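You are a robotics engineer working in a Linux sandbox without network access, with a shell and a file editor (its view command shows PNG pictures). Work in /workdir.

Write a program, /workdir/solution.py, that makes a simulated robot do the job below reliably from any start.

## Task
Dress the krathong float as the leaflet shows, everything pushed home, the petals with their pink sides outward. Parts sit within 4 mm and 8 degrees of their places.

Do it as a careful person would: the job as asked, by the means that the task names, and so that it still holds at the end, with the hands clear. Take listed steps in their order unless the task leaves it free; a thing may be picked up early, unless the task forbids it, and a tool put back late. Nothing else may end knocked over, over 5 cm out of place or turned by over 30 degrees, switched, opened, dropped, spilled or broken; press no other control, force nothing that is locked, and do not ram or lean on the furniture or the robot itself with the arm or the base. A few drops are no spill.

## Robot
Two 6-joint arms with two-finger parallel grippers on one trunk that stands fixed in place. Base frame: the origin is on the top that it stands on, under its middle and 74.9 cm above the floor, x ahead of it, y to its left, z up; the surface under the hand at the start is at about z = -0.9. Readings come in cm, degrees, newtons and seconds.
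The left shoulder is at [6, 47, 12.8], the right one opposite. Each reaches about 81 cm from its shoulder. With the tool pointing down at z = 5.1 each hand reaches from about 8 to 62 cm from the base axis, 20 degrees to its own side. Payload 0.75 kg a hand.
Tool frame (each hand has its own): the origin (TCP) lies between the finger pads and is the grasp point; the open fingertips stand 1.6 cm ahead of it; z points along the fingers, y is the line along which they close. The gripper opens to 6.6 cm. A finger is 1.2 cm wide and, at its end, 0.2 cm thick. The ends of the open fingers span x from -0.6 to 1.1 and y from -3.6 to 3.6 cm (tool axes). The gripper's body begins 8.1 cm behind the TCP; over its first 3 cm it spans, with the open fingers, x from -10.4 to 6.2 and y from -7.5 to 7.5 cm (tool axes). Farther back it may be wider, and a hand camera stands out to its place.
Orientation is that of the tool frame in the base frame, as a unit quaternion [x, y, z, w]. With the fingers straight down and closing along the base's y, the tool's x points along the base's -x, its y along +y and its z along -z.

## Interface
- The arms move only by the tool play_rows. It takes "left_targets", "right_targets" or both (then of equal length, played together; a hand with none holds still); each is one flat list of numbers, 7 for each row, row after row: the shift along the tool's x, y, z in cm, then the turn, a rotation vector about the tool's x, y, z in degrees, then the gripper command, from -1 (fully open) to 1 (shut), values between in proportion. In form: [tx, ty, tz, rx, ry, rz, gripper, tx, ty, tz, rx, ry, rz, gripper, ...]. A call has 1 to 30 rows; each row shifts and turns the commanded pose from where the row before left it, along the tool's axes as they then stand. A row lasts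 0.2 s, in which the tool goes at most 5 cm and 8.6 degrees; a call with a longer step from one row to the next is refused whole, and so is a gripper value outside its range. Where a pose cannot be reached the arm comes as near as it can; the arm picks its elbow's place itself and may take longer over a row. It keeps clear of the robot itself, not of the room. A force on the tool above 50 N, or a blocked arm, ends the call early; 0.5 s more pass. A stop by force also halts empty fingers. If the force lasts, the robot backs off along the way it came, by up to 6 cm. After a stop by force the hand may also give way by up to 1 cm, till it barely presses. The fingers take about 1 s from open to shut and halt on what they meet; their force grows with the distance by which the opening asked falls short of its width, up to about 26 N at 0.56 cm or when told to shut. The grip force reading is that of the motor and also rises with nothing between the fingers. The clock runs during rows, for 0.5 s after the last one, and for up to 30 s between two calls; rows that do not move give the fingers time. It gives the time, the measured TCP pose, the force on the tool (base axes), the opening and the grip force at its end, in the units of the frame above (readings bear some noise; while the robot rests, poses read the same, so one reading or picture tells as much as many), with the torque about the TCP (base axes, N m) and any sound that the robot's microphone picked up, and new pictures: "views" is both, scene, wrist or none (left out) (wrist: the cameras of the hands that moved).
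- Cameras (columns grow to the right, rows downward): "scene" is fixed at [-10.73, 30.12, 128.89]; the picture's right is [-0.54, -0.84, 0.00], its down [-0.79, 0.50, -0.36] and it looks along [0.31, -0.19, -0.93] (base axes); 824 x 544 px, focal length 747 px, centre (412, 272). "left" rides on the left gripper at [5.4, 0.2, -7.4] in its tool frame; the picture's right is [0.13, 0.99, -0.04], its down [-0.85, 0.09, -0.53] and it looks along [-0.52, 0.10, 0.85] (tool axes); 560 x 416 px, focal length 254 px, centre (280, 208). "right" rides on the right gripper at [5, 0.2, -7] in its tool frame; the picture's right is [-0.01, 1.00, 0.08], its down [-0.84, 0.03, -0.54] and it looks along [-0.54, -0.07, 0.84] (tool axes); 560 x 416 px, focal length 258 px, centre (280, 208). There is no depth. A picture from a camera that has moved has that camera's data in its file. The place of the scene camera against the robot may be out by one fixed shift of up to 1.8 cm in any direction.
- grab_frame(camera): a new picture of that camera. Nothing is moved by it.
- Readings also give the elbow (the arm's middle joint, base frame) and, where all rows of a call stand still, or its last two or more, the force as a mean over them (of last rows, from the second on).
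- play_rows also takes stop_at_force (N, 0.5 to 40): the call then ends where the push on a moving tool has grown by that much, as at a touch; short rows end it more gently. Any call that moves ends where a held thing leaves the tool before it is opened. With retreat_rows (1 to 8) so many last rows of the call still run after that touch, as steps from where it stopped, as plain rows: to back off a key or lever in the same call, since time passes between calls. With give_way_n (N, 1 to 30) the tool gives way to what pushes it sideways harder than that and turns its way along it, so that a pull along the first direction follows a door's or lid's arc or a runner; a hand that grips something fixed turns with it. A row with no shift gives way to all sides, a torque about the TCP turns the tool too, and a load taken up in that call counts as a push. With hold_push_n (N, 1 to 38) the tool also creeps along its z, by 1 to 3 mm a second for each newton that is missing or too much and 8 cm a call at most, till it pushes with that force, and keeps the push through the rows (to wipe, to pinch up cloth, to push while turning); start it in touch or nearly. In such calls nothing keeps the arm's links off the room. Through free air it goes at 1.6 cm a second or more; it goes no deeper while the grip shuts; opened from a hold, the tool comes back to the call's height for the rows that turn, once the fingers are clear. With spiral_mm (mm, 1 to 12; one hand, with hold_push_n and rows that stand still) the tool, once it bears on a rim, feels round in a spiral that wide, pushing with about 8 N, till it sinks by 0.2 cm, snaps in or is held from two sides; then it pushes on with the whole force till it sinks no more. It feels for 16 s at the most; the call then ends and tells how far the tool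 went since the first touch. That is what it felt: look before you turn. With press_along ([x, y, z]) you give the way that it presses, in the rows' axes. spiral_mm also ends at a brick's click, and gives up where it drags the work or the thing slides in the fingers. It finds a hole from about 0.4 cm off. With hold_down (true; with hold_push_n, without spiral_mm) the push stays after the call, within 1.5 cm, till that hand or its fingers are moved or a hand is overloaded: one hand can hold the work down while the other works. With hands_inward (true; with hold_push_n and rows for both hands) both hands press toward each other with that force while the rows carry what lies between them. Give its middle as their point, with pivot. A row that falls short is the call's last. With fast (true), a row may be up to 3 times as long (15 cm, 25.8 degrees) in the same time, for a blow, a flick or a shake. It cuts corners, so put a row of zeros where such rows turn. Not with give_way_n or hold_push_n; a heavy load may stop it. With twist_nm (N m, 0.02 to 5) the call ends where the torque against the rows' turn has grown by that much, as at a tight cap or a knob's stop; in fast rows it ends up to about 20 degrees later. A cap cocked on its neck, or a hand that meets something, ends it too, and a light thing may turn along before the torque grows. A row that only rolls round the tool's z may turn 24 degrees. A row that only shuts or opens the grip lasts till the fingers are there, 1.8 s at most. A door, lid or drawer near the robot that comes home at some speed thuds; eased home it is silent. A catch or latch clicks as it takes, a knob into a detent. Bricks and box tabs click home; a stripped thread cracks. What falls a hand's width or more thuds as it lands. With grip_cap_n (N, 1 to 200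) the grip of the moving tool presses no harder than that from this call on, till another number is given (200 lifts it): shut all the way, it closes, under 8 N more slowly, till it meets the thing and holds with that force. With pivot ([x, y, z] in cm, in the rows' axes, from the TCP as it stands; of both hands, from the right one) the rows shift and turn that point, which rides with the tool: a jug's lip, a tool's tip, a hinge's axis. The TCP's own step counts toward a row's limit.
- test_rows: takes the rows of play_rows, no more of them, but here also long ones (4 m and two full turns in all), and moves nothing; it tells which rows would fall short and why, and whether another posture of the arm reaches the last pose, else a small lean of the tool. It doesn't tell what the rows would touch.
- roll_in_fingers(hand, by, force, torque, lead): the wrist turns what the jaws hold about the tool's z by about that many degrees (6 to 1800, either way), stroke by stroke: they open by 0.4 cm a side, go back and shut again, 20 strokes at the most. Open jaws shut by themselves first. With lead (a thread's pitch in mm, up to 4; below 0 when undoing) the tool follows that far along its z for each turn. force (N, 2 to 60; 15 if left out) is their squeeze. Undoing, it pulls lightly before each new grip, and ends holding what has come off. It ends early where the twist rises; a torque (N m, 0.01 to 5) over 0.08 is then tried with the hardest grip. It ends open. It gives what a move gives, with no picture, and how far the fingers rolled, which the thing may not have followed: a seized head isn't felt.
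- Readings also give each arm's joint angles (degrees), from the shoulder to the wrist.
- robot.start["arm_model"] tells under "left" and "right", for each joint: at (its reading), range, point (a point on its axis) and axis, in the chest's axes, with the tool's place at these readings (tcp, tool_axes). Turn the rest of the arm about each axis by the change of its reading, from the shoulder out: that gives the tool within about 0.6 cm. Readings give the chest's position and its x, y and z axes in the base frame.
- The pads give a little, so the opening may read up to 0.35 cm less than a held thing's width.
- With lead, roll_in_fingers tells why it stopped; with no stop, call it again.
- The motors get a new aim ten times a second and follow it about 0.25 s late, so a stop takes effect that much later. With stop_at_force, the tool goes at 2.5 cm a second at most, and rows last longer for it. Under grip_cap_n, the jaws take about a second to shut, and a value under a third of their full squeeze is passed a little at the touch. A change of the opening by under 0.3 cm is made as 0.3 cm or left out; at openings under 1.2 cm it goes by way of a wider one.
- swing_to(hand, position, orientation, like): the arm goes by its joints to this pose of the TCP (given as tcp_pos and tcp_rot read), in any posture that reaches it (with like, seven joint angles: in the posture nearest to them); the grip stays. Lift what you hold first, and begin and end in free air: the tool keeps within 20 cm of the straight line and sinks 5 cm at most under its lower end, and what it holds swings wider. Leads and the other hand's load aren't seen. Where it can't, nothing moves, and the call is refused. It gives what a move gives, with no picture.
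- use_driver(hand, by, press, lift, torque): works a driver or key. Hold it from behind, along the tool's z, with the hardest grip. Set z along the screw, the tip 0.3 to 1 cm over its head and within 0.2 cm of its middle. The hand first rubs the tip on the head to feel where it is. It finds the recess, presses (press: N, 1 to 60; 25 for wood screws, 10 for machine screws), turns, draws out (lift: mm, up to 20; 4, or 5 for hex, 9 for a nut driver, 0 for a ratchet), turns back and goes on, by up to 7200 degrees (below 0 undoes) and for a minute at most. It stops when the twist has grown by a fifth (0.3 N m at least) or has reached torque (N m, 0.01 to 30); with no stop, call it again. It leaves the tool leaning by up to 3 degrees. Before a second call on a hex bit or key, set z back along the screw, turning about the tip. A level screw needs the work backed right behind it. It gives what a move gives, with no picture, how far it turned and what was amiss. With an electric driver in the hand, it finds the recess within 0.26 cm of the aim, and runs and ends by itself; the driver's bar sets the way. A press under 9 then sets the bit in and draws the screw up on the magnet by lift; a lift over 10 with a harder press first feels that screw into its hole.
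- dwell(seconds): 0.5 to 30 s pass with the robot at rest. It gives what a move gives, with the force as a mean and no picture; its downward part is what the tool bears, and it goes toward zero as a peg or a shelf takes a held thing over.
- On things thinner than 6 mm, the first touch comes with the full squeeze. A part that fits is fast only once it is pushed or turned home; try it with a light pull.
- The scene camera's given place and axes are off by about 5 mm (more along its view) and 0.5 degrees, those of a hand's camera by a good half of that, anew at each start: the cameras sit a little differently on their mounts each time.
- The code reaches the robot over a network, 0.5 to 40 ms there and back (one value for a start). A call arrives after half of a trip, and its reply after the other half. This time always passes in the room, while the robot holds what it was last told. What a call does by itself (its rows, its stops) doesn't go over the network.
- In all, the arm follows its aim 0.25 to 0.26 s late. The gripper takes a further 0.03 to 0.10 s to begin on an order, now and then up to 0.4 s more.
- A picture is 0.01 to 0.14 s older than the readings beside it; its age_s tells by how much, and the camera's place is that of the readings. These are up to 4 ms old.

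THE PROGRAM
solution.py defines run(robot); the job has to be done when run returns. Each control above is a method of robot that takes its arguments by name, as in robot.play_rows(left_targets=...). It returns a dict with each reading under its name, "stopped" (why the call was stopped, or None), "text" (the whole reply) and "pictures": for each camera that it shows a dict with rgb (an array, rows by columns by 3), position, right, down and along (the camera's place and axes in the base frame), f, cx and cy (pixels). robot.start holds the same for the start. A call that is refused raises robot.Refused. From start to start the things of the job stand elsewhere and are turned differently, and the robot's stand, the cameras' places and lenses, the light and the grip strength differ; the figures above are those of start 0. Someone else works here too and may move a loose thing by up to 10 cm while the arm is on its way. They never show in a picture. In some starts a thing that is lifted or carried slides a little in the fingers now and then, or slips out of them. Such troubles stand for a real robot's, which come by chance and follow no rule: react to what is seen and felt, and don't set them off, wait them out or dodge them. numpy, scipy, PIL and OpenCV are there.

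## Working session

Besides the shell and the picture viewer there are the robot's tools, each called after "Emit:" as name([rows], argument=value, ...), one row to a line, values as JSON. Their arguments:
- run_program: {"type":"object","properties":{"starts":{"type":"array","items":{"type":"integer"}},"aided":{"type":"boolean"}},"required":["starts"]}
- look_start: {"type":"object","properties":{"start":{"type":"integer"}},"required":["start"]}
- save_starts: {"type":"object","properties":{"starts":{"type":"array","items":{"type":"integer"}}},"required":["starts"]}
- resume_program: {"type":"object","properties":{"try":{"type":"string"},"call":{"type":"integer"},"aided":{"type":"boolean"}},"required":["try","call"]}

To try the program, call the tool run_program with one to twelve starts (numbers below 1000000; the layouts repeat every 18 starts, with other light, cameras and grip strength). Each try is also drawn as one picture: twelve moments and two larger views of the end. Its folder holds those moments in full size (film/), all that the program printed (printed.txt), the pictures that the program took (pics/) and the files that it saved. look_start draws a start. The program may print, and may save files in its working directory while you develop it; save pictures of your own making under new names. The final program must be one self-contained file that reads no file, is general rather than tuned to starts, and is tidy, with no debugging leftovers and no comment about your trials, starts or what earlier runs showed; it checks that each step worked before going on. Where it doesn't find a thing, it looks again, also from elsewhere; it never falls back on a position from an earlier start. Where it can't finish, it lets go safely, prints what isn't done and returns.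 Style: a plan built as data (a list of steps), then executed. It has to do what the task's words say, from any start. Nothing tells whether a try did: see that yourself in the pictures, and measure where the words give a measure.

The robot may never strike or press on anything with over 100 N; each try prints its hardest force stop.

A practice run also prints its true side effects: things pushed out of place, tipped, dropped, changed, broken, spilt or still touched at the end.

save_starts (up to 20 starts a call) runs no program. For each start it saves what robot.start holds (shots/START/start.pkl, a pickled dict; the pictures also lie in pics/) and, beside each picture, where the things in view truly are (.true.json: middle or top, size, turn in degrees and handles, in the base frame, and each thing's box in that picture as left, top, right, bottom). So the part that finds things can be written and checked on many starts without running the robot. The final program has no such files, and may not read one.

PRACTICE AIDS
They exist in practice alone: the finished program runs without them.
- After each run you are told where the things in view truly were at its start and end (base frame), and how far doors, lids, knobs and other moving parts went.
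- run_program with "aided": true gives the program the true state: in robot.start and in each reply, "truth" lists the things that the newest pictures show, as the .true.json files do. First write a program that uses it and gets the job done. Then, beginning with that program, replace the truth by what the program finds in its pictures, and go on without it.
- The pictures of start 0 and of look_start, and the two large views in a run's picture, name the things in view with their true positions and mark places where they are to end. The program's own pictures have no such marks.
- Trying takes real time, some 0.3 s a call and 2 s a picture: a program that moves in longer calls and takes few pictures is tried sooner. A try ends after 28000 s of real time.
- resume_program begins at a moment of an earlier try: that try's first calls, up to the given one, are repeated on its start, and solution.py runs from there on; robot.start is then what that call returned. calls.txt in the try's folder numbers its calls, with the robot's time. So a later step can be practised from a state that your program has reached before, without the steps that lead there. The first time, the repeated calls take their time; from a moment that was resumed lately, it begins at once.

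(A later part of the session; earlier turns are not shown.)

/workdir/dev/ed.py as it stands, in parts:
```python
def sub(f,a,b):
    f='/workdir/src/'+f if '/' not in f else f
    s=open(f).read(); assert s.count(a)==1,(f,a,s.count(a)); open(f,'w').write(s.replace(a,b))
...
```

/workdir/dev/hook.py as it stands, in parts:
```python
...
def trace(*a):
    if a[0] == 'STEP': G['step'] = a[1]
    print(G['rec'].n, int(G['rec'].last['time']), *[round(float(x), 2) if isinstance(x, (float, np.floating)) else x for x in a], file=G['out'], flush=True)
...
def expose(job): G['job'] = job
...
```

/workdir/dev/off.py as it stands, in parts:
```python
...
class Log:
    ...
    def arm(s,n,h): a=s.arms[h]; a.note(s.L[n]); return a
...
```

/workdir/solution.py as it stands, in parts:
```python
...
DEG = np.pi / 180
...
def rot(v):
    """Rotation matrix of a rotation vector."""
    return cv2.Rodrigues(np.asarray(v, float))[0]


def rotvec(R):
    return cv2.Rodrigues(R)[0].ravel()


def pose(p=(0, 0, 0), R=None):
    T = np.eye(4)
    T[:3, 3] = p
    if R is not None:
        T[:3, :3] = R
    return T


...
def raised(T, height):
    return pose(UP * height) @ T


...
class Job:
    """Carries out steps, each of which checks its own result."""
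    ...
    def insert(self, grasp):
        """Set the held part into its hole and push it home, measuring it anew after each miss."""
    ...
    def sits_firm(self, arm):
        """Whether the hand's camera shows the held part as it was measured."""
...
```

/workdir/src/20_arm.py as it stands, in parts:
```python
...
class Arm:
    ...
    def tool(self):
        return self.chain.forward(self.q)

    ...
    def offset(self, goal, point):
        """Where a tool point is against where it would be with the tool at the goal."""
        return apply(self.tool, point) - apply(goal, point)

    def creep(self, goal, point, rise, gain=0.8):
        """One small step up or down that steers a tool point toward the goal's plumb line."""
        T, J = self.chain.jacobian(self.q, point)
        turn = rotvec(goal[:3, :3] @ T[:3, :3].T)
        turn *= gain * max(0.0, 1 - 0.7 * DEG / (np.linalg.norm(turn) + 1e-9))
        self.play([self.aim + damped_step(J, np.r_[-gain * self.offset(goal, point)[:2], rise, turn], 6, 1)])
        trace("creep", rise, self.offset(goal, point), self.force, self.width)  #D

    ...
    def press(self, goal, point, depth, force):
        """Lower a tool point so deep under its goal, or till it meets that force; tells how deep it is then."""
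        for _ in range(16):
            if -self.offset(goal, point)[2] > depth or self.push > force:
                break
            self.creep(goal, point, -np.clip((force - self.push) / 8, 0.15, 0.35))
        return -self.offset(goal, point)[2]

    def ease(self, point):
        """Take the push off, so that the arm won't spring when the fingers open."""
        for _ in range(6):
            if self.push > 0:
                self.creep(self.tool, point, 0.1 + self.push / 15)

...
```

```bash
cd /workdir && cat src/30_float.py; grep -n -A22 "def float_in_place" src/50_find.py; grep -h "MISS" runs/0{23,26,32,33,36}_*/trace.txt | awk '{print $4, $NF}' | sort -k1,1 -k2,2n | awk '{a[$1]=a[$1]" "$2} END{for(k in a) print k, a[k]}'
```

```text
# ---------------------------------------------------------------- the float's holes

# How far each joint's zero, seat and tilt, then the camera's seat, tilt and focal length may be off.
ERROR_SPREAD = np.concatenate([[zero * DEG] + [0.08] * 3 + [0.15 * DEG] * 3 for zero in (2.5, 0.6, 0.4, 4, 3, 4)]
                              + [[0.25] * 3 + [0.3 * DEG] * 3 + [0.004]])


def disc(size):
    return cv2.getStructuringElement(cv2.MORPH_ELLIPSE, (size, size))


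def dark_spots(rgb):
    """Column, row and area of each dark spot on a pale green ground, be it lit or shaded."""
    rgb, spots = rgb.astype(np.float32), []
    r, g, b = cv2.split(cv2.GaussianBlur(rgb, (0, 0), 1))
    pale = (g > 35) & (0.55 * g < r) & (r < 1.15 * g) & (b < 1.08 * g)
    for size, level in [(37, 0.55), (37, 0.3), (11, 0.6), (7, 0.75)]:
        dark = rgb[:, :, 1] < level * cv2.morphologyEx(g, cv2.MORPH_CLOSE, np.ones((size, size)))
        _, labels, stats, middles = cv2.connectedComponentsWithStats(dark.astype(np.uint8))
        for i, (x, y, w, h, area) in enumerate(stats):
            window = np.s_[y - 5:y + h + 5, x - 5:x + w + 5]
            if not 2 <= area <= 1200 or pale[window].shape != (h + 10, w + 10) or pale[window].mean() < 0.4:
                continue
            ink = spot_ink(rgb[window], pale[window], (labels[window] == i).astype(np.uint8))
            if ink.sum() > 1 and all(np.hypot(*(middles[i] - spot[:2])) > 2 + spot[2] ** 0.5 for spot in spots):
                rows, columns = np.mgrid[window]
                spots.append([(ink * columns).sum() / ink.sum(), (ink * rows).sum() / ink.sum(), ink.sum()])
    return np.array(spots).reshape(-1, 3)


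def spot_ink(patch, pale, core):
    """How dark each pixel of a spot is against the ground next to it; nothing where that isn't of one colour."""
    inner = cv2.dilate(core, disc(5)) > 0
    around = (cv2.dilate(core, disc(9)) > 0) & ~inner
    (r, g, _), ink = patch[around].T, np.zeros(core.shape)
    if pale[around].mean() > 0.7 and g.std() < (0.35 if np.log((r + 10) / (g + 10)).std() < 0.07 else 0.13) * g.mean():
        weights = cdist(np.argwhere(inner), np.argwhere(around)) ** -4
        light = (patch[inner][:, 1] * weights.sum(1) / (weights @ g)) ** 2.2  # blur keeps the sum of this
        ink[inner] = np.clip((0.85 - light) / 0.8, 0, 1)
    return ink


def spots_on_level(shot, z):
    """The dark spots' pixels, their places on a level as complex numbers, and the holes they may be."""
    spots = dark_spots(shot.rgb)
    places = shot.on_level(spots[:, :2], z)
    depth = (places - shot.eye) @ shot.camera[:3, 2]
    shares = (np.abs(depth) ** 3 / (shot.f ** 2 * abs(shot.eye[2] - z)))[:, None] / HOLE_AREAS  # of a pixel in a hole
    ground = cv2.medianBlur(shot.rgb, 15)[spots[:, 1].astype(int), spots[:, 0].astype(int)].min(1, keepdims=True)
    least, most = spots[:, 2:], (spots[:, 2:] ** 0.5 + 1.5 * (ground > 248)) ** 2  # glare eats into a spot
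    return spots[:, :2], places[:, 0] + 1j * places[:, 1], (least * shares < 1.82) & (most * shares > 0.45)


def match_holes(shot, z, scale, slack):
    """Find the float's pattern of holes anywhere in a picture: their pixels and numbers."""
    pixels, places, may_be = spots_on_level(shot, z)
    pattern = (HOLES[:, 0] + 1j * HOLES[:, 1]) * scale
    lone = np.sum(np.abs(places[:, None] - places) < 1.7, axis=1) < 3  # spots of print come in crowds
    hole, spot = np.nonzero(may_be.T & lone)
    a, b = np.triu_indices(len(spot), 1)
    seen, known = places[spot[a]] - places[spot[b]], pattern[hole[a]] - pattern[hole[b]]
    fits = (np.abs(known) > 2) & (np.abs(np.abs(seen) - np.abs(known)) < slack * (0.6 + 0.15 * np.abs(known)))
    if not fits.any():
        return pixels[:0], hole[:0]
    turns, firsts = seen[fits] / known[fits], np.unique(hole, return_index=True)[1]
    misses = (np.abs(turn * (pattern[hole] - pattern[hole[i]]) + places[spot[i]] - places[spot])
              for turn, i in zip(turns, a[fits]))
    miss = min(misses, key=lambda miss: np.sum(np.minimum.reduceat(miss, firsts).clip(max=slack) ** 2))
    order = [i for i in np.argsort(miss) if miss[i] < slack]
    keep = [order[i] for i in np.unique(hole[order], return_index=True)[1]]
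    return pixels[spot[keep]], hole[keep]


def holes_nearby(shot, room):
    """The few holes that a slanting picture shows about where they are expected: their pixels and numbers."""
    pixels, _, may_be = spots_on_level(shot, room.top[2, 3])
    offs = pixels[:, None] - shot.project(apply(room.top, HOLES * room.scale))
    alike = [np.linalg.norm(offs - off, axis=2) < 2 for off in offs[may_be] if np.linalg.norm(off) < 16]
    spots, holes = np.nonzero(max(alike, key=np.sum, default=may_be & False))
    return pixels[spots], holes


def fit_flat(model, seen):
    """The level pose that carries model points onto seen ones."""
    m, s = model[:, 0] + 1j * model[:, 1], seen[:, 0] + 1j * seen[:, 1]
    yaw = np.angle(np.sum((s - s.mean()) * np.conj(m - m.mean())))
    shift = s.mean() - np.exp(1j * yaw) * m.mean()
    return flat_pose(shift.real, shift.imag, seen[0, 2], yaw)


def calibrate(arms, sightings, top, scale):
    """Fit the arms' errors and the float's pose and size to all sightings of its holes.

    Also gives how many pixels each sighting is left off by.
    """
    def misses(x):
        for arm, errors in zip(arms, x[5:].reshape(2, -1) * ERROR_SPREAD):
            if not np.array_equal(errors, arm.errors):
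                arm.assume(errors)
                for shot, _, _ in sightings:
                    if shot.arm is arm:
                        shot.place()
        places = apply(flat_pose(*x[:4]), HOLES * x[4])
        return [(shot.project(places[holes]) - pixels).ravel() for shot, pixels, holes in sightings]

    def costs(x, noise):
        off = np.concatenate(misses(x)) / noise
        return np.r_[x[5:], (x[4] - 0.96) / 0.05, off / (1 + (off / 2) ** 2) ** 0.3]

    x = np.r_[top[:3, 3], yaw_of(top), scale, np.concatenate([arm.errors / ERROR_SPREAD for arm in arms])]
    first = np.median(np.abs(np.concatenate(misses(x))))
    for noise in ([10, 0.25] if first > 3 else [0.25]):
        x = least_squares(costs, x, args=(noise,), max_nfev=8, ftol=1e-3).x
    return flat_pose(*x[:4]), x[4], np.array([np.median(np.abs(off)) for off in misses(x)])


def register(shot, room):
    """The float's pose as one picture has it, and the empty holes that were found near where they are expected."""
    pattern = HOLES * room.scale
    pixels, places, may_be = spots_on_level(shot, room.top[2, 3])
    may_be[:, list(room.seated())] = False
    away = np.where(may_be, np.abs(places[:, None] - apply(room.top, pattern) @ [1, 1j, 0]), np.inf)
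    spots, holes = np.nonzero((away < 1.0) & (away == away.min(0, initial=np.inf)))
    spread = np.array([0.25, 0.25, 0.06, 0.15 * DEG, 0.15 * DEG, 0.7 * DEG])

    def top(x):
        return room.top @ pose(x[:3] * spread[:3], rot(x[3:] * spread[3:]))

    def misses(x):
        return shot.project(apply(top(x), pattern[holes])) - pixels[spots]

    while len(holes):
        x = least_squares(lambda x: np.r_[x, misses(x).ravel() / 0.25], np.zeros(6)).x
        off = np.linalg.norm(misses(x), axis=1)
        if off.max() < 1.2:
            trace("register", holes, x * spread * [10, 10, 10, 57, 57, 57], off.max())  #D
            return top(x), holes
        spots, holes = np.delete(spots, off.argmax()), np.delete(holes, off.argmax())
    return room.top, holes
99:def float_in_place(shot, room, blinds):
100-    """Whether a picture shows the outline of the float and its dressing where they are expected."""
101-    spread = np.array([0.15, 0.15, 0.05, 1e-6, 1e-6, 0.01])
102-    top, matches = fit_pose([(shot, np.eye(4))], room.dressed(), room.top, spread, blinds=blinds)
103-    return mean_match(matches) > 0.3 and gap(top, room.top)[0] < 0.8
104-
105-
106-def seated_parts(shots, room):
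107-    """The parts that are seen to sit in the float; where too little of a hole's part shows, it stays as it was."""
108-    known, found = room.seated(), []
109-    for hole, name in enumerate(HOLE_KINDS):
110-        part = known.get(hole) or Part(room.kinds[name], room.seat(hole), hole)
111-        spread = np.array([0.12, 0.12, 0.12, 0.03, 0.03, 1e-4 if part.kind.round else 0.04])
112-        T, matches = fit_pose([(shot, np.eye(4)) for shot in shots], part.kind.solids, part.pose, spread,
113-                              floor=room.floor(part), blinds=room.blinds(but=part))
114-        match = mean_match(matches)
115-        trace("seated", name, hole, hole in known, (T - part.pose)[:3, 3], gap(T, part.pose)[1] / DEG, match)  #D
116-        if gap(T, part.pose)[1] < 7 * DEG and (match > 0.42 or (hole in known and not 0 < abs(match) < 0.28)):
117-            found.append(part)
118-    return found
119-
120-
121-def sits_proud(shots, room, part):
petal  -0.46 -0.46 -0.44 -0.4 -0.39 -0.39 -0.38 -0.33 -0.3 -0.29 -0.29 -0.28 -0.27 -0.27 -0.26 -0.26 -0.26 -0.25 -0.24 -0.23 -0.23 -0.22 -0.22 -0.22 -0.22 -0.22 -0.21 -0.2 -0.2 -0.19 -0.19 -0.19 -0.19 -0.19 -0.18 -0.18 -0.18 -0.18 -0.18 -0.17 -0.17 -0.17 -0.16 -0.16 -0.14 -0.14 -0.13 -0.11 -0.11 -0.11 -0.11 -0.09 -0.09 -0.09 -0.08 -0.07 -0.07 -0.07 -0.07 -0.07 -0.06 -0.06 -0.06 -0.06 -0.06 -0.06 -0.06 -0.05 -0.05 -0.05 -0.04 -0.03 -0.03 -0.03 -0.03 -0.03 -0.03 -0.02 -0.02 -0.01 -0.01 -0.01 -0.01 -0.01 -0.01 -0.01 -0.0 -0.0 0.0 0.01 0.01 0.01 0.01 0.02 0.02 0.02 0.03 0.03 0.03 0.03 0.03 0.03 0.04 0.04 0.04 0.04 0.04 0.04 0.05 0.05 0.05 0.05 0.05 0.05 0.05 0.06 0.06 0.06 0.07 0.07 0.07 0.07 0.07 0.08 0.08 0.08 0.09 0.09 0.09 0.09 0.1 0.1 0.11 0.11 0.11 0.11 0.11 0.12 0.12 0.13 0.14 0.14 0.17 0.21 0.42 0.65 0.7 0.72 0.81 0.85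 0.95 0.96 0.96 1.05 2.54 2.57 2.61 2.64
marigold  -0.29 -0.24 -0.14 -0.14 -0.12 -0.1 -0.1 -0.09 -0.06 -0.05 -0.04 -0.04 -0.03 -0.02 -0.02 -0.01 0.01 0.12 0.2 0.89 1.15 2.43
incense  -0.22 -0.18 -0.16 -0.14 -0.11 -0.1 -0.1 -0.08 -0.04 -0.03 -0.01 -0.01 0.01
```

```bash
cd /workdir && grep -l "LOST" runs/0*/trace.txt; grep -h "TROUBLE" runs/0{16,17,18,23,26,32,33,36}_*/trace.txt | cut -d' ' -f4- | sort | uniq -c | sort -rn
```

```text
     12 the float's holes don't fit together from view to view
     11 the petal won't go home
      9 the right hand has no clear way
      8 the float has been moved
      7 there is no way to set every marigold
      4 the float is not where it was
      4 not all parts are to be seen
      3 the petal gave way
      2 the petal is not where it was
      2 the left hand can't reach its goal
      2 the incense won't go home
      1 the right hand can't go there
      1 the petal did not come out freely
      1 the marigold won't go home
      1 the marigold is not where it was
      1 the marigold gave way
      1 the incense did not stay in its hole
      1 the fingers missed the incense
      1 a part has left the float
```

```bash
cd /workdir && cat src/40_room.py; cat src/10_base.py
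```

```text
# ---------------------------------------------------------------- what is where

def side_of(point):
    return "left" if point[1] > 0 else "right"


@dataclass(eq=False)
class Part:
    kind: Kind
    pose: np.ndarray
    hole: int = None  # the float's hole in which it sits
    proud: bool = False  # whether it has been seen to sit too high there

    @property
    def skin(self):
        return apply(self.pose, self.kind.skin)

    @property
    def side(self):
        return side_of(self.pose[:3, 3])


class Room:
    """The float, the parts and whatever else the hands have to keep clear of."""

    def __init__(self, top, scale):
        self.top, self.scale, self.depth = top, scale, DEPTH * scale
        self.table = top[2, 3] - FLOAT_HEIGHT * scale
        self.rack_top = self.table + RACK_HEIGHT * scale
        self.kinds = {name: Kind(name, scale) for name in ORDER}
        self.float = turned("green", (-FLOAT_HEIGHT, FLOAT_RADIUS), (0, FLOAT_RADIUS), count=32).scaled(scale)
        self.fixtures = {"table": box((-200, 200), (-200, 200), (-50, self.table))}
        self.parts = []
        x, y = top[:2, 3]  # beside and beyond the float, the room counts as filled till it has been seen
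        self.fixtures.update(left=box((0, 90), (y + 14, 90), (-5, 15)), right=box((0, 90), (-90, y - 14), (-5, 15)),
                             ahead=Solid([(x + way, y + side, z) for way, z in [(10, -1), (24, 28), (40, 28), (40, -1)]
                                          for side in (-15, 15)]))

    def correct(self, top, scale):
        """Take a better measure of the float, and shift what was measured along with it."""
        shift = pose(top[:3, 3] - self.top[:3, 3])
        for part in self.parts:
            part.pose = shift @ part.pose
        self.fixtures = {name: Solid(apply(shift, solid.corners)) for name, solid in self.fixtures.items()}
        self.top, self.scale = top, scale
        self.table, self.rack_top = self.table + shift[2, 3], self.rack_top + shift[2, 3]

    def mouth(self, hole):
        """A part's pose with its tip on a hole and its x outward."""
        return self.top @ flat_pose(*HOLES[hole] * self.scale, bearing(HOLES[hole]))

    def seat(self, hole):
        return raised(self.mouth(hole), -self.depth)

    def seated(self):
        return {part.hole: part for part in self.parts if part.hole is not None}

    def lacks(self, kind):
        """How many parts of a kind the float still needs."""
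        return len(set(kind.holes) - set(self.seated()))

    def move_float(self, top):
        for part in self.seated().values():
            part.pose = top @ inv(self.top) @ part.pose
        self.top = top

    def crowding(self, shift):
        """How closely the racks and the leaflet would stand round the float after a shift."""
        foot = self.top[None, :3, 3] * [1, 1, 0] + shift + UP * (self.table + 0.3)
        return sum(distances([(self.fixtures[name], np.eye(4))], foot)[0] ** -3 for name in ("left", "right", "ahead"))

    def move_rack(self, part, T):
        """Take a new pose of a part in a rack, and shift its neighbours along with it."""
        shift = pose((T - part.pose)[:3, 3] * [1, 1, 0])
        for other in [other for other in self.parts if other.hole is None and other.side == part.side]:
            other.pose = shift @ other.pose
        part.pose = T

    def floor(self, part):
        """The height of what a part stands in."""
        return self.rack_top if part.hole is None else self.top[2, 3]

    def blinds(self, but=None):
        return [(solid, part.pose) for part in self.parts if part is not but for solid in part.kind.solids[:2]]

    def dressed(self):
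        """The float with the main pieces of what sits on it, in its own frame."""
        return [self.float] + [Solid(apply(inv(self.top) @ part.pose, solid.corners), solid.tint)
                               for part in self.seated().values() for solid in part.kind.solids
                               if solid.tint == part.kind.solids[0].tint]

    def screens(self):
        """What may hide the bench."""
        return [(self.fixtures["ahead"], np.eye(4))] + [(solid, self.top) for solid in self.dressed()]

    def walls(self):
        return [(solid, np.eye(4)) for solid in [*SURROUND, *self.fixtures.values()]] + [(self.float, self.top)]


class Space:
    """Tells how much room one arm has in a posture, and finds it ways."""

    def __init__(self, room, arm, loaded=True):
        self.arm, self.chain, self.walls, self.loaded = arm, arm.chain, room.walls(), loaded and arm.kind
        self.points = np.vstack([[0, 0, -100]] + [part.skin for part in room.parts])
        self.partner = self.body(arm.partner, arm.partner.q)

    @staticmethod
    def body(arm, q):
        """The tool's pose, points on the hand and points along the forearm."""
        T, joints, _ = arm.chain.frames(q)
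        return T, hand_corners(T, arm.width), np.linspace(joints[2], joints[4], 6)

    def room_to_things(self, q):
        arm = self.arm
        T, _, forearm = self.body(arm, q)
        rooms = [room_to_points(T, arm.width, self.points).min(), room_to_walls(T, arm.width, self.walls),
                 distances(self.walls, forearm).min() - 4, cdist(forearm, self.points).min() - 4]
        if self.loaded:
            held = apply(T @ arm.hold, arm.kind.skin)
            rooms += [distances(self.walls, held).min(), cdist(held, self.points).min()]
        return min(rooms)

    def room_to_partner(self, q):
        return room_between(self.body(self.arm, q), self.partner)

    def rooms(self, q):
        return np.array([self.room_to_things(q), self.room_to_partner(q)])

    def clear(self, path, need):
        return all(np.all(self.rooms(path[i]) > need) for i in sorted(range(len(path)), key=lambda i: i % 4))

    def sweep(self, a, b):
        """Postures from one to the other, all joints turning evenly."""
        count = int(np.abs((b - a) * [1, 1, 1, 0.6, 0.6, 0.35]).max() / (2 * DEG)) + 1
        return list(np.linspace(a, b, count + 1)[1:])

    def ways_up(self, q, need):
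        """Straight ways from a posture into free air, shortest first."""
        T, here = self.chain.forward(q), self.rooms(q)
        ways = [[q]] if here.min() > need else []
        inward = unit((self.chain.shoulder - T[:3, 3]) * [1, 1, 0])
        for direction in (UP, UP + 0.7 * inward, -T[:3, 2], UP + (0, 3 * self.arm.side, 0)):
            path = [q]
            for way in range(3, 22, 3):
                more = self.chain.line(path[-1], pose(unit(direction) * way) @ T)
                if more is None or not self.clear(more, np.minimum(0.6 * here, here).clip(max=need) - 0.05):
                    break
                path = path + more
                if self.clear(path[-1:], need):
                    ways.append(path)
            if len(ways) > 3:
                break
        return ways

    def way(self, goal):
        """The legs of a clear way from where the arm stands to a posture, or None."""
        def length(postures):
            return np.linalg.norm(np.diff(postures, axis=0) * [1, 1, 1, 0.5, 0.5, 0.2], axis=1).sum()

        rng = np.random.default_rng(0)
        for need in (2.0, 1.0):
            pairs = sorted(itertools.product(self.ways_up(self.arm.q, need), self.ways_up(goal, need)),
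                           key=lambda pair: length(pair[0] + pair[1][::-1]))
            choices = [(out, [], back) for out, back in pairs]
            detours = [(out, [(out[-1] + back[-1]) / 2 + rng.normal([0, -15, 0, 0, 0, 0], 14) * DEG], back)
                       for out, back in itertools.islice(itertools.cycle(pairs), 150)]
            detours = [d for d in detours if self.chain.inverse(self.chain.forward(d[1][0]), d[1][0]) is not None]
            for out, via, back in choices + sorted(detours, key=lambda d: length(d[0] + d[1] + d[2][::-1])):
                stops = [out[-1], *via, back[-1]]
                across = [self.sweep(a, b) for a, b in zip(stops, stops[1:])]
                if all(self.clear(leg, need) for leg in across):
                    return [out[1:], *across, back[-2::-1]]
        return None


def room_between(body, other):
    (_, hand, forearm), (_, other_hand, other_forearm) = body, other
    return min(cdist(hand, other_hand).min() - 3, cdist(hand, other_forearm).min() - 6,
               cdist(forearm, other_hand).min() - 6, cdist(forearm, other_forearm).min() - 10)


def strain(chain, q):
    """How awkward a posture is."""
    stretch = chain.stretch(chain.forward(q))
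    return ((max(stretch - 50, 0) / 8) ** 2 + (max(overhang(q) - 6, 0) / 6) ** 2
            + 0.15 * q[3] ** 2 + 0.03 * q[5] ** 2 + max(0.6 - q[4], q[4] - 1.7, 0))


def tightness(room):
    """The drawback of having so little room; inf where it isn't enough."""
    return 0.25 / min(room, 2.5) if room > 0.1 else np.inf
"""Dress a krathong float: marigolds, petals, candle and incense, in the leaflet's order.

Lengths are in cm and angles in radians unless a name says otherwise.
"""
import copy
import heapq
import itertools
from dataclasses import dataclass
from functools import lru_cache

import cv2
import numpy as np
from scipy.optimize import least_squares
from scipy.spatial import ConvexHull
from scipy.spatial.distance import cdist
from scipy.spatial.transform import Rotation

HANDS = ("left", "right")
OTHER = {"left": "right", "right": "left"}  #D
JOINTS = [0, 1, 3, 4, 5, 6]
DEG = np.pi / 180
UP = np.array([0.0, 0.0, 1.0])
WRIST = np.array([0.0, 0.0, -20.0])  # in the tool frame
PAD = np.array([0.25, 0.0, 0.7])  # the middle of the pads, in the tool frame
TIPS = np.array([0.25, 0.0, 1.65])  # the fingertips, in the tool frame


class Trouble(Exception):
    """A step did not work out."""


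# ---------------------------------------------------------------- poses

def rot(v):
    """Rotation matrix of a rotation vector."""
    return cv2.Rodrigues(np.asarray(v, float))[0]


def rotvec(R):
    return cv2.Rodrigues(R)[0].ravel()


def pose(p=(0, 0, 0), R=None):
    T = np.eye(4)
    T[:3, 3] = p
    if R is not None:
        T[:3, :3] = R
    return T


def flat_pose(x, y, z, yaw):
    return pose((x, y, z), rot(UP * yaw))


def inv(T):
    return pose(-T[:3, :3].T @ T[:3, 3], T[:3, :3].T)


def apply(T, points):
    return np.asarray(points, float) @ T[:3, :3].T + T[:3, 3]


def raised(T, height):
    return pose(UP * height) @ T


def backed(T, way):
    return T @ pose(-UP * way)


def bearing(v):
    return np.arctan2(v[1], v[0])


def yaw_of(T):
    return bearing(T[:, 0])


def wrap(angle):
    return (angle + np.pi) % (2 * np.pi) - np.pi


def unit(v):
    return v / np.linalg.norm(v, axis=-1, keepdims=True)


def between(A, B, t):
    turn = rot(t * rotvec(A[:3, :3].T @ B[:3, :3]))
    return pose(A[:3, 3] + t * (B[:3, 3] - A[:3, 3]), A[:3, :3] @ turn)


def gap(A, B):
    """Distance and angle between two poses."""
    return np.linalg.norm(A[:3, 3] - B[:3, 3]), np.linalg.norm(rotvec(A[:3, :3].T @ B[:3, :3]))


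def tool_axes(heading, lean=0.0, roll=0.0):
    """Fingers down, swung by lean toward the heading, then rolled about themselves."""
    return rot(UP * heading) @ rot([0, -lean, 0]) @ np.diag([-1.0, 1.0, -1.0]) @ rot(UP * roll)


def ring(radius, count):
    a = np.arange(count) * 2 * np.pi / count
    return radius * np.c_[np.cos(a), np.sin(a), 0 * a]


# ---------------------------------------------------------------- kinematics

def overhang(q):
    """How far the upper arm leans outward or back from its base, where no camera has looked."""
    return -30 * np.sin(q[1]) * max(np.sin(q[0]), 0.65)


class Chain:
    """One arm's joints, from the model that the robot gives."""

    def __init__(self, model, chest):
        self.at = np.array(model["at"])[JOINTS] * DEG
        self.limits = np.array(model["range"])[JOINTS] * DEG
        self.points = np.array(model["point"])[JOINTS] + chest
        self.axes = unit(np.array(model["axis"])[JOINTS])
        axes = Rotation.from_matrix(np.array(model["tool_axes"]).T).as_matrix()
        self.tool = pose(np.array(model["tcp"]) + chest, axes)
        self.shoulder = self.points[1]

    def bent(self, errors):
        """This chain with each joint's zero turned and its seat shifted and tilted, a row of seven for each."""
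        chain, W = copy.deepcopy(self), np.eye(4)
        for i, (point, axis, error) in enumerate(zip(self.points, self.axes, errors)):
            W = W @ pose(point + error[1:4], rot(error[4:]) @ rot(axis * error[0])) @ pose(-point)
            chain.points[i], chain.axes[i] = apply(W, point), W[:3, :3] @ axis
        chain.tool = W @ self.tool
        return chain

    def frames(self, q):
        """Tool pose, and a point and the axis of each joint."""
        R, t = np.eye(3), np.zeros(3)
        points, axes = np.empty((6, 3)), np.empty((6, 3))
        for i in range(6):
            points[i], axes[i] = R @ self.points[i] + t, R @ self.axes[i]
            R = R @ rot(self.axes[i] * (q[i] - self.at[i]))
            t = points[i] - R @ self.points[i]
        return pose(t, R) @ self.tool, points, axes

    def forward(self, q):
        return self.frames(q)[0]

    def jacobian(self, q, point=(0, 0, 0)):
        T, points, axes = self.frames(q)
        return T, np.vstack([np.cross(axes, apply(T, point) - points).T, axes.T])

    def heading(self, p):
        return bearing(p - self.shoulder)

    def seed(self, T):
        """Joint angles near the usual elbow-up posture for a tool pose."""
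        q = np.array([0, 15, 85, 0, 65, 0]) * DEG
        turn = wrap(self.heading(apply(T, WRIST)) - self.heading(self.points[4]))
        q[0] = self.at[0] + turn * self.axes[0][2]
        S, _, axes = self.frames(q)
        D = S[:3, :3].T @ T[:3, :3]
        q[5] = np.arctan2(D[1, 0] - D[0, 1], D[0, 0] + D[1, 1]) * np.sign(axes[5] @ S[:3, 2])
        return q

    def stretch(self, T):
        """How far the wrist is from the shoulder at a tool pose."""
        return np.linalg.norm(apply(T, WRIST) - self.shoulder)

    def allows(self, q, margin):
        """Whether the joints keep a margin from their limits, the wrist is bent and the elbow is tucked in."""
        room = np.minimum(q - self.limits[:, 0], self.limits[:, 1] - q) * [1, 1, 1, 1, 1, 2]
        return room.min() > margin and q[4] > 7 * DEG + margin and overhang(q) < 20 - 20 * margin

    def inverse(self, T, near=None, margin=10 * DEG):
        """Joint angles for a tool pose, or None where it is out of reach."""
        if self.stretch(T) > 60 - 6 * margin:
            return None
        q = self.seed(T) if near is None else np.array(near)
        for _ in range(25):
            S, J = self.jacobian(q)
            miss = np.r_[T[:3, 3] - S[:3, 3], 20 * rotvec(T[:3, :3] @ S[:3, :3].T)]
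            if np.abs(miss).max() < 2e-3:
                q[5] = wrap(q[5]) if near is None else q[5]
                return q if self.allows(q, margin) else None
            J[3:] *= 20
            step = np.linalg.solve(J.T @ J + 0.05 * np.eye(6), J.T @ miss)
            q += step * min(1.0, 0.5 / np.abs(step).max())
        return None

    def line(self, q, goal):
        """Joint angles along the straight way from a posture to a tool pose, or None where it can't be gone."""
        T = self.forward(q)
        length, angle = gap(T, goal)
        count = int(max(length / 2.0, angle / (6 * DEG))) + 1
        path = [q]
        for i in range(count):
            path.append(self.inverse(between(T, goal, (i + 1) / count), path[-1], 2.5 * DEG))
            if path[-1] is None or np.abs(path[-1] - path[-2]).max() > 30 * DEG:
                return None
        return path[1:]
```

```bash
cd /workdir && cat dev/mkres.py; ls dev; head -c 1500 dev/t_x.py 2>/dev/null; cat build.py; cat dev/ed.py; awk '$1>=980 && $1<=1012' runs/033_start678921/trace.txt | cut -c1-150; cat dev/rec.py | head -70
```

```text
"""python dev/mkres.py RUNDIR CALL -> dev/t_res.py : a main that goes on from the logged state"""
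exec(open('/workdir/dev/off.py').read())
import pickle,base64
lg=Log(sys.argv[1]); n=int(sys.argv[2]); st=[e for e in lg.L[:n+1] if 'state' in e][-1]['state']
s0=dict(lg.L[0]); s0['pictures']={c:dict(p,rgb=rgb(p)[::20,::20]) for c,p in s0['pictures'].items()}
def plain(x):
    if isinstance(x,np.ndarray): return x.tolist()
    if isinstance(x,np.generic): return x.item()
    if isinstance(x,dict): return {k:plain(v) for k,v in x.items()}
    if isinstance(x,(list,tuple)): return [plain(v) for v in x]
    return x
open('/workdir/dev/t_res.py','w').write('''
S0=%r
ST=%r
_init=Job.__init__
def _resumed(j,robot):
    now=robot.start; robot.start=S0; _init(j,robot)
    room=j.room=Room(np.array(ST['top']),ST['s']); room.fixtures={k:Solid(c) for k,c in ST['fixtures'].items()}
    room.parts=[Part(room.kinds[k],np.array(P),h) for k,P,h in ST['parts']]; j.leaflet=room.fixtures['ahead']; j.calibrated=True
    for a in j.arms:
        a.assume(np.array(ST['errors'][a.hand])); a.note(now); a.aim=a.q; k,h=ST['holds'][a.hand]
        if k: a.kind,a.hold,a.grip=room.kinds[k],np.array(h),1.0
Job.__init__=_resumed
'''%(plain(s0),plain(st)))
a1.py
a10.py
a11.py
a12.py
a13.py
a14.py
a15.py
a16.py
a17.py
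a18.py
a2.py
a3.py
a4.py
a5.py
a6.py
a7.py
a8.py
a9.py
aims.py
b1.py
b10.py
b11.py
b12.py
b13.py
b14.py
b15.py
b16.py
b2.py
b3.py
b4.py
b5.py
b6.py
b7.py
b8.py
b9.py
c1.py
c2.py
c3.py
common.py
d1.py
d10.py
d11.py
d12.py
d13.py
d2.py
d3.py
d4.py
d5.py
d6.py
d7.py
d8.py
d9.py
e1.py
e2.py
e3.py
e4.py
e5.py
e6.py
e7.py
e8.py
e9.py
ed.py
ends.py
events.py
f1.py
f2.py
f3.py
f4.py
f5.py
fake.py
fl.py
g1.py
g2.py
g3.py
g4.py
h1.py
h2.py
hook.py
id_005_start0.pkl
id_005_start14.pkl
k2.py
kept.py
kin.py
kk.py
mkres.py
off.py
p1.py
p2.py
p3.py
p4.py
p5.py
p6.py
pics.py
probe_lib.py
r1.py
rec.py
s1.py
s10.py
s11.py
s12.py
s13.py
s2.py
s3.py
s4.py
s5.py
s6.py
s7.py
s8.py
s9.py
show.py
st.py
st.sh
states.pkl
sum.sh
t1.py
t2.py
t3.py
t4.py
t5.py
t6.py
t7.py
t_draw.py
t_res.py
t_x.py
truth.py
view.py
w1.py
x1.py

def main(robot):
    job=Job(robot); expose(job); job.wake(); arm=job.arms[0]
    def show(f): arm.look(); print(f,G['rec'].n,arm.width,G['rec'].last['left_grasp_force'])
    for i,f in enumerate((6,2)):
        arm.go(raised(arm.tool,0.6*(-1)**i),0.1,grip_cap_n=f); show(f)
    for w in (0.35,0.5,0.65):
        arm.fingers(w,3); show(w)
    arm.fingers(0,22); show(0)
import sys,glob,re
dev='dev' in sys.argv
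parts=[open(f).read().strip('\n') for f in sorted(glob.glob('/workdir/src/*.py'))]
s='\n\n\n'.join(parts)+'\n'
if dev:
    s=s.replace('def run(robot):','def main(robot):')+open('/workdir/dev/hook.py').read()
    for f in sys.argv[2:]: s+=open(f).read()
else: s=''.join(l for l in s.splitlines(True) if not l.rstrip().endswith('#D'))
open('/workdir/solution.py','w').write(s); compile(s,'solution.py','exec'); print(len(s.splitlines()),'lines')
def sub(f,a,b):
    f='/workdir/src/'+f if '/' not in f else f
    s=open(f).read(); assert s.count(a)==1,(f,a,s.count(a)); open(f,'w').write(s.replace(a,b))
def span(f,a,b,new):
    f='/workdir/src/'+f if '/' not in f else f
    s=open(f).read(); i=s.index(a); j=s.index(b,i) if b else len(s); open(f,'w').write(s[:i]+new+s[j:])
980 1477 creep -0.52 [-0.    0.08  1.23] [ 4.2 -5.4  4.4] 0.8
981 1478 creep -0.44 [ 0.01 -0.11  1.09] [ 3.  -3.2  4.6] 0.8
982 1479 creep -0.37 [ 0.05 -0.16  0.88] [ 1.6 -2.8  4.6] 0.8
983 1479 creep -0.53 [0.02 0.06 0.26] [-1.4  1.9  2.3] 0.8
984 1480 creep -0.35 [-0.    0.11 -0.15] [-3.   4.4  1. ] 0.8
985 1481 creep -0.35 [ 0.03 -0.05 -0.13] [ 2.2 -3.3  4.7] 0.8
986 1482 creep -0.35 [-0.01 -0.07 -0.56] [ 2.7 -2.4  4.2] 0.8
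987 1482 creep -0.35 [ 0.04 -0.23 -0.65] [ 2.2 -4.   8.7] 0.8
988 1483 entered [ 0.05 -0.07 -0.59] [  4.72   0.49 164.  ]
989 1484 creep -0.35 [-0.   -0.21 -0.74] [ 7.1 -9.9 15.2] 0.8
990 1485 creep -0.35 [ 0.   -0.2  -0.76] [-1.9  0.4 13.1] 0.8
991 1486 creep -0.35 [ 0.   -0.17 -0.78] [ 3.9 -6.7 16.9] 0.8
992 1486 creep -0.35 [ 0.   -0.21 -0.83] [ 2.5 -6.  17. ] 0.8
993 1487 creep -0.35 [ 0.01 -0.16 -0.85] [ 3.8 -8.2 21.7] 0.8
993 1487 MISS petal 3 0 0.85
994 1488 creep 1.28 [-0.17  0.92 -0.9 ] [-6.6  7.  -0.8] 0.8
995 1488 creep 0.65 [-0.14  0.25  0.1 ] [-8.7 10.2 -3.5] 0.76
996 1489 creep 0.65 [-0.1   0.18  0.93] [-10.3  13.5  -4.5] 0.76
997 1490 creep 0.65 [0.  0.  1.6] [-9.5 12.2 -2.6] 0.76
998 1491 creep 0.65 [ 0.05 -0.    2.2 ] [-8.4 13.  -3.7] 0.76
1003 1499 gauge petal [1.39 0.73 7.04] [ 0.   -0.26  0.06] [ 2.74 -0.31 -0.53] [0.44 0.75] 0.76 1
1008 1509 hover [-0.01 -0.04  0.  ] [0.39 0.75] 0.76
1008 1509 register [16 15  0  3 14] [-1.06  4.43 -0.01  0.    0.   -0.3 ] 0.15
1008 1509 shift [0. 0.]
1009 1511 creep -0.58 [-0.06 -0.09  0.82] [  6.2 -10.8   3.1] 0.76
1010 1511 creep -0.47 [0.01 0.01 0.41] [  6.  -11.    3.2] 0.76
1011 1512 creep -0.35 [ 0.1  -0.04  0.29] [ 6.4 -9.9  3.9] 0.76
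1012 1513 creep -0.35 [ 0.07  0.01 -0.15] [  6.1 -10.2   4.2] 0.76

import pickle, time as _time
np.set_printoptions(suppress=True, precision=2, linewidth=200)
class Rec:
    """development only: records every call"""
    def __init__(s, robot):
        s.r = robot; s.start = robot.start; s.Refused = robot.Refused; s.log = []; s.n = 0; s.truth = {}; s.last=robot.start
        s.keep('start', {}, robot.start)
    def keep(s, name, kw, r):
        d = {k: v for k, v in r.items() if k != 'pictures'}; d['call'] = name; d['kw'] = kw; d['n'] = s.n
        d['pictures'] = {c: {k: (cv2.imencode('.png', np.asarray(v)[:, :, ::-1])[1] if k == 'rgb' else v) for k, v in p.items()} for c, p in r.get('pictures', {}).items()}
        s.log.append(d); s.last = r
    def __getattr__(s, name):
        def f(**kw):
            r = getattr(s.r, name)(**kw); s.n += 1; s.keep(name, kw, r)
            if r.get('stopped'): print('   STOP', s.n, r['stopped'])
            for l in r['text'].split('\n'):
                if not l.startswith(('time:','left_','right_','chest ','right joints','left joints','taken','every row')): print('   NOTE',s.n,l[:200])
            return r
        return f
    def save(s, /, **extra):
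        pickle.dump((s.log, extra), open('log.pkl', 'wb'))
```

```bash
cd /workdir && cp -r src old/src036 && cp solution.py old/sol036.py && python - <<'E'
import sys; sys.path.insert(0,'/workdir/dev')
from ed import *
sub('20_arm.py','''    def ease(self, point):''','''    def rock(self, goal, point, depth):
        """Rock a part that has wedged short of this depth about its tip, in the pads' plane, till it slides on."""
        for angle in np.repeat([4, -4, 7, -7, 0], 2):
            if -self.offset(goal, point)[2] < depth:
                self.creep(goal @ pose(point, rot([0, angle * DEG, 0])) @ pose(-point), point, 0)
                trace("rock", angle, rotvec(goal[:3, :3].T @ self.tool[:3, :3]) / DEG)  #D

    def ease(self, point):''')
E
cat > dev/t_x.py <<'E'

def main(robot):
    job=Job(robot); expose(job); arm=[a for a in job.arms if a.kind][0]; tip=arm.hold[:3,3]
    goal=raised(arm.tool,D0)
    trace('begin',arm.force)
    job.sits_firm(arm)
    arm.rock(goal,tip,1.3)
    trace('end',arm.press(goal,tip,2.5,6)); job.sits_firm(arm)
E
python dev/mkres.py 036_start15 890 && echo "D0=0.42" >> dev/t_res.py && python build.py dev dev/t_res.py dev/t_x.py; cat dev/hook.py; ls; ls runs/036_start15
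```

```text
1964 lines


import pickle, traceback, time as _time
np.set_printoptions(suppress=True, precision=2, linewidth=250, legacy='1.25')
G = dict(rec=None, job=None, out=None, kept=[])
class Rec:
    def __init__(s, robot):
        s.r = robot; s.start = robot.start; s.Refused = robot.Refused; s.log = []; s.n = 0; s.keep('start', {}, robot.start)
    def keep(s, name, kw, r):
        d = {k: v for k, v in r.items() if k != 'pictures'}; d['call'] = name; d['kw'] = kw; d['n'] = s.n
        d['pictures'] = {c: {k: (cv2.imencode('.png', np.asarray(v)[:, :, ::-1])[1] if k == 'rgb' else v) for k, v in p.items()} for c, p in r.get('pictures', {}).items()}
        for c, p in r.get('pictures', {}).items(): G[c] = s.n
        if d['pictures'] and G['job'] and G['job'].room:
            j = G['job']; d['state'] = dict(top=j.room.top, s=j.room.scale, errors={a.hand: a.errors for a in j.arms}, holds={a.hand: (a.kind and a.kind.name, a.hold) for a in j.arms}, parts=[(p.kind.name, p.pose, p.hole) for p in j.room.parts], fixtures={k: f.corners for k, f in j.room.fixtures.items()}, step=G.get('step'))
        s.log.append(d); s.last = r
    def __getattr__(s, name):
        def f(**kw):
            r = getattr(s.r, name)(**kw); s.n += 1; s.keep(name, kw, r)
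            if r.get('stopped'): trace('STOP', r['stopped'])
            for l in r['text'].split('\n'):
                if l and not l.startswith(('time:','left_','right_','chest ','right joints','left joints','taken','every row','hardest press','stops so far')): trace('NOTE', l[:200])
            return r
        return f
def trace(*a):
    if a[0] == 'STEP': G['step'] = a[1]
    print(G['rec'].n, int(G['rec'].last['time']), *[round(float(x), 2) if isinstance(x, (float, np.floating)) else x for x in a], file=G['out'], flush=True)
def keep(tag, shots, solids, T, floor=-99):
    G['kept'].append((tag, [(G[s.arm.hand], s.arm.hand) for s in shots], solids[0].tint, T, floor))
def expose(job): G['job'] = job
def run(robot):
    G.update(rec=None, job=None, kept=[]); G['rec'] = robot = Rec(robot); G['out'] = open('trace.txt', 'w'); t0 = _time.time()
    try: main(robot)
    except Exception: trace('CRASH', traceback.format_exc()); print(traceback.format_exc()[-300:])
    finally:
        trace('END', _time.time() - t0, _time.process_time()); pickle.dump((robot.log, dict(errors={a.hand: a.errors for a in G['job'].arms}, kept=G['kept'])), open('log.pkl', 'wb'))
build.py
dev
mont.py
old
pics
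runs
shots
solution.py
src
start0
v
z.py
calls.txt
film
film.png
log.pkl
pics
printed.txt
solution.py
trace.txt
```

Emit:
resume_program(try="036_start15", call=890)

```text
start 15: the program ran to its end; ended at 1372 s after 7 calls; force stops 0; side effects: krathong petal2 is still touched; picture: runs/037_start15/film.png
truly, at the start (base frame, cm): banana trunk float middle [39.9, -7.0, 1.1], turned -89.0 degrees; marigold middle [28.4, -27.0, 2.2], turned 102.0 degrees; marigold middle [29.3, -33.9, 2.2], turned 142.0 degrees; marigold middle [30.1, -40.8, 2.2], turned 110.0 degrees; marigold middle [35.3, -29.4, 2.2], turned -148.0 degrees; marigold middle [36.2, -36.8, 2.2], turned 158.0 degrees; folded leaf petal middle [19.2, 28.2, 4.5], turned -86.0 degrees; folded leaf petal middle [19.8, 17.9, 4.5], turned -86.0 degrees; folded leaf petal middle [26.2, 28.6, 4.5], turned -86.0 degrees; folded leaf petal middle [26.9, 18.4, 4.5], turned -86.0 degrees; folded leaf petal middle [33.3, 29.1, 4.5], turned -86.0 degrees; folded leaf petal middle [33.9, 18.9, 4.5], turned -86.0 degrees; folded leaf petal middle [40.3, 29.5, 4.5], turned -86.0 degrees; folded leaf petal middle [41.0, 19.3, 4.5], turned -87.0 degrees; yellow candle middle [42.7, -32.3, 4.7], turned -176.0 degrees; incense stick middle [48.5, -24.0, 7.6], turned -83.0 degrees
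truly, at the end (base frame, cm): banana trunk float middle [40.1, -7.2, 1.1], turned -87.0 degrees; marigold middle [41.4, -2.5, 3.5], turned 31.0 degrees; marigold middle [41.8, -11.7, 3.5], turned 138.0 degrees; marigold middle [45.0, -7.0, 3.5], turned 102.0 degrees; marigold middle [36.1, -4.6, 3.5], turned -62.0 degrees; marigold middle [36.4, -10.2, 3.5], turned 89.0 degrees; folded leaf petal middle [18.7, 28.0, 4.5], turned -85.0 degrees; folded leaf petal middle [48.4, -6.8, 5.8], turned 93.0 degrees; folded leaf petal middle [32.3, -7.6, 5.9], turned -85.0 degrees; folded leaf petal middle [26.7, 18.4, 4.5], turned -85.0 degrees; folded leaf petal middle [45.9, -12.4, 5.8], turned 49.0 degrees; folded leaf petal middle [45.3, -1.5, 5.8], turned 138.0 degrees; folded leaf petal middle [35.0, -12.9, 5.8], turned -42.0 degrees; folded leaf petal middle [40.6, -15.5, 5.8], turned 3.0 degrees; yellow candle middle [41.8, -32.5, 4.7], turned -176.0 degrees; incense stick middle [47.6, -24.2, 7.6], turned -83.0 degrees
```

```bash
cd /workdir && cat runs/037_start15/trace.txt; python dev/mkres.py 033_start678921 989 && echo "D0=0.74" >> dev/t_res.py && python build.py dev dev/t_res.py dev/t_x.py
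```

```text
0 1366 begin [ 3.8 -4.8 11.9]
1 1367 entered [ 0.04 -0.08 -0.08] [  2.1    0.46 157.  ]
2 1368 creep 0 [-0.34  0.2  -0.91] [-6.2 12.1 -1.1] 0.74
2 1368 rock 4 [ 0.05  2.2  -0.24]
3 1369 creep 0 [-0.3   0.17 -0.96] [-8.  16.4  0.6] 0.74
3 1369 rock 4 [ 0.41  3.15 -0.12]
4 1370 creep 0 [-0.24 -0.04 -1.82] [  3.2 -10.5   6.8] 0.74
4 1370 rock -4 [ 0.29  0.22 -0.49]
5 1370 creep -0.35 [-0.18 -0.14 -1.82] [ 2.  -6.9  4.6] 0.74
6 1371 creep -0.35 [-0.11 -0.22 -1.84] [ 2.4 -9.  11. ] 0.74
6 1371 end 1.84
7 1372 entered [-0.33  0.27 -0.  ] [  5.05   0.44 169.  ]
7 1372 END 28.26 1.6
1964 lines
```

Emit:
resume_program(try="033_start678921", call=989)

```text
start 678921: the program ran to its end; ended at 1489 s after 5 calls; force stops 0; side effects: krathong petal0 is still touched; picture: runs/038_start678921/film.png
truly, at the start (base frame, cm): banana trunk float middle [39.9, -7.0, 1.1], turned -89.0 degrees; marigold middle [28.4, -27.0, 2.2], turned 102.0 degrees; marigold middle [29.3, -33.9, 2.2], turned 142.0 degrees; marigold middle [30.1, -40.8, 2.2], turned 110.0 degrees; marigold middle [35.3, -29.4, 2.2], turned -148.0 degrees; marigold middle [36.2, -36.8, 2.2], turned 158.0 degrees; folded leaf petal middle [19.2, 28.2, 4.5], turned -86.0 degrees; folded leaf petal middle [19.8, 17.9, 4.5], turned -86.0 degrees; folded leaf petal middle [26.2, 28.6, 4.5], turned -86.0 degrees; folded leaf petal middle [26.9, 18.4, 4.5], turned -86.0 degrees; folded leaf petal middle [33.3, 29.1, 4.5], turned -86.0 degrees; folded leaf petal middle [33.9, 18.9, 4.5], turned -86.0 degrees; folded leaf petal middle [40.3, 29.5, 4.5], turned -86.0 degrees; folded leaf petal middle [41.0, 19.3, 4.5], turned -86.0 degrees; incense stick middle [48.6,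 -24.0, 7.6], turned -83.0 degrees; incense stick middle [49.5, -31.4, 7.6], turned -83.0 degrees
truly, at the end (base frame, cm): banana trunk float middle [40.1, -7.5, 1.1], turned -89.0 degrees; marigold middle [41.5, -2.9, 3.5], turned 31.0 degrees; marigold middle [41.7, -12.1, 3.5], turned 137.0 degrees; marigold middle [44.9, -7.5, 3.5], turned 99.0 degrees; marigold middle [36.2, -4.8, 3.5], turned -64.0 degrees; marigold middle [36.2, -10.4, 3.5], turned 90.0 degrees; folded leaf petal middle [40.0, 0.6, 5.8], turned -179.0 degrees; folded leaf petal middle [34.7, -13.1, 5.8], turned -44.0 degrees; folded leaf petal middle [31.8, -7.7, 5.8], turned -89.0 degrees; folded leaf petal middle [34.5, -2.2, 5.8], turned -134.0 degrees; folded leaf petal middle [45.6, -13.0, 5.8], turned 46.0 degrees; folded leaf petal middle [45.5, -2.0, 5.8], turned 136.0 degrees; folded leaf petal middle [48.4, -7.4, 5.8], turned 91.0 degrees; folded leaf petal middle [40.2, -15.8, 5.8], turned 1.0 degrees; yellow candle middle [41.6, -32.4, 4.7], turned -176.0 degrees; incense stick middle [47.5, -23.9, 7.6], turned -83.0 degrees
```

```bash
cd /workdir && cat runs/038_start678921/trace.txt
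```

```text
0 1484 begin [ 5.8 -9.4 16. ]
1 1485 entered [ 0.15 -0.13 -0.71] [  5.63   0.48 164.  ]
2 1486 creep 0 [-0.1   0.57 -1.56] [-9.2 12.8 -0.3] 0.8
2 1486 rock 4 [-0.86  2.74  0.39]
3 1487 creep -0.35 [ 0.15  0.12 -1.71] [ 3.2 -2.   6.2] 0.8
4 1487 creep -0.35 [ 0.24 -0.04 -1.86] [ 7.5 -7.1 13.2] 0.8
4 1487 end 1.86
5 1488 entered [0.03 0.   0.21] [  1.26   0.43 174.  ]
5 1488 END 39.01 1.7
```

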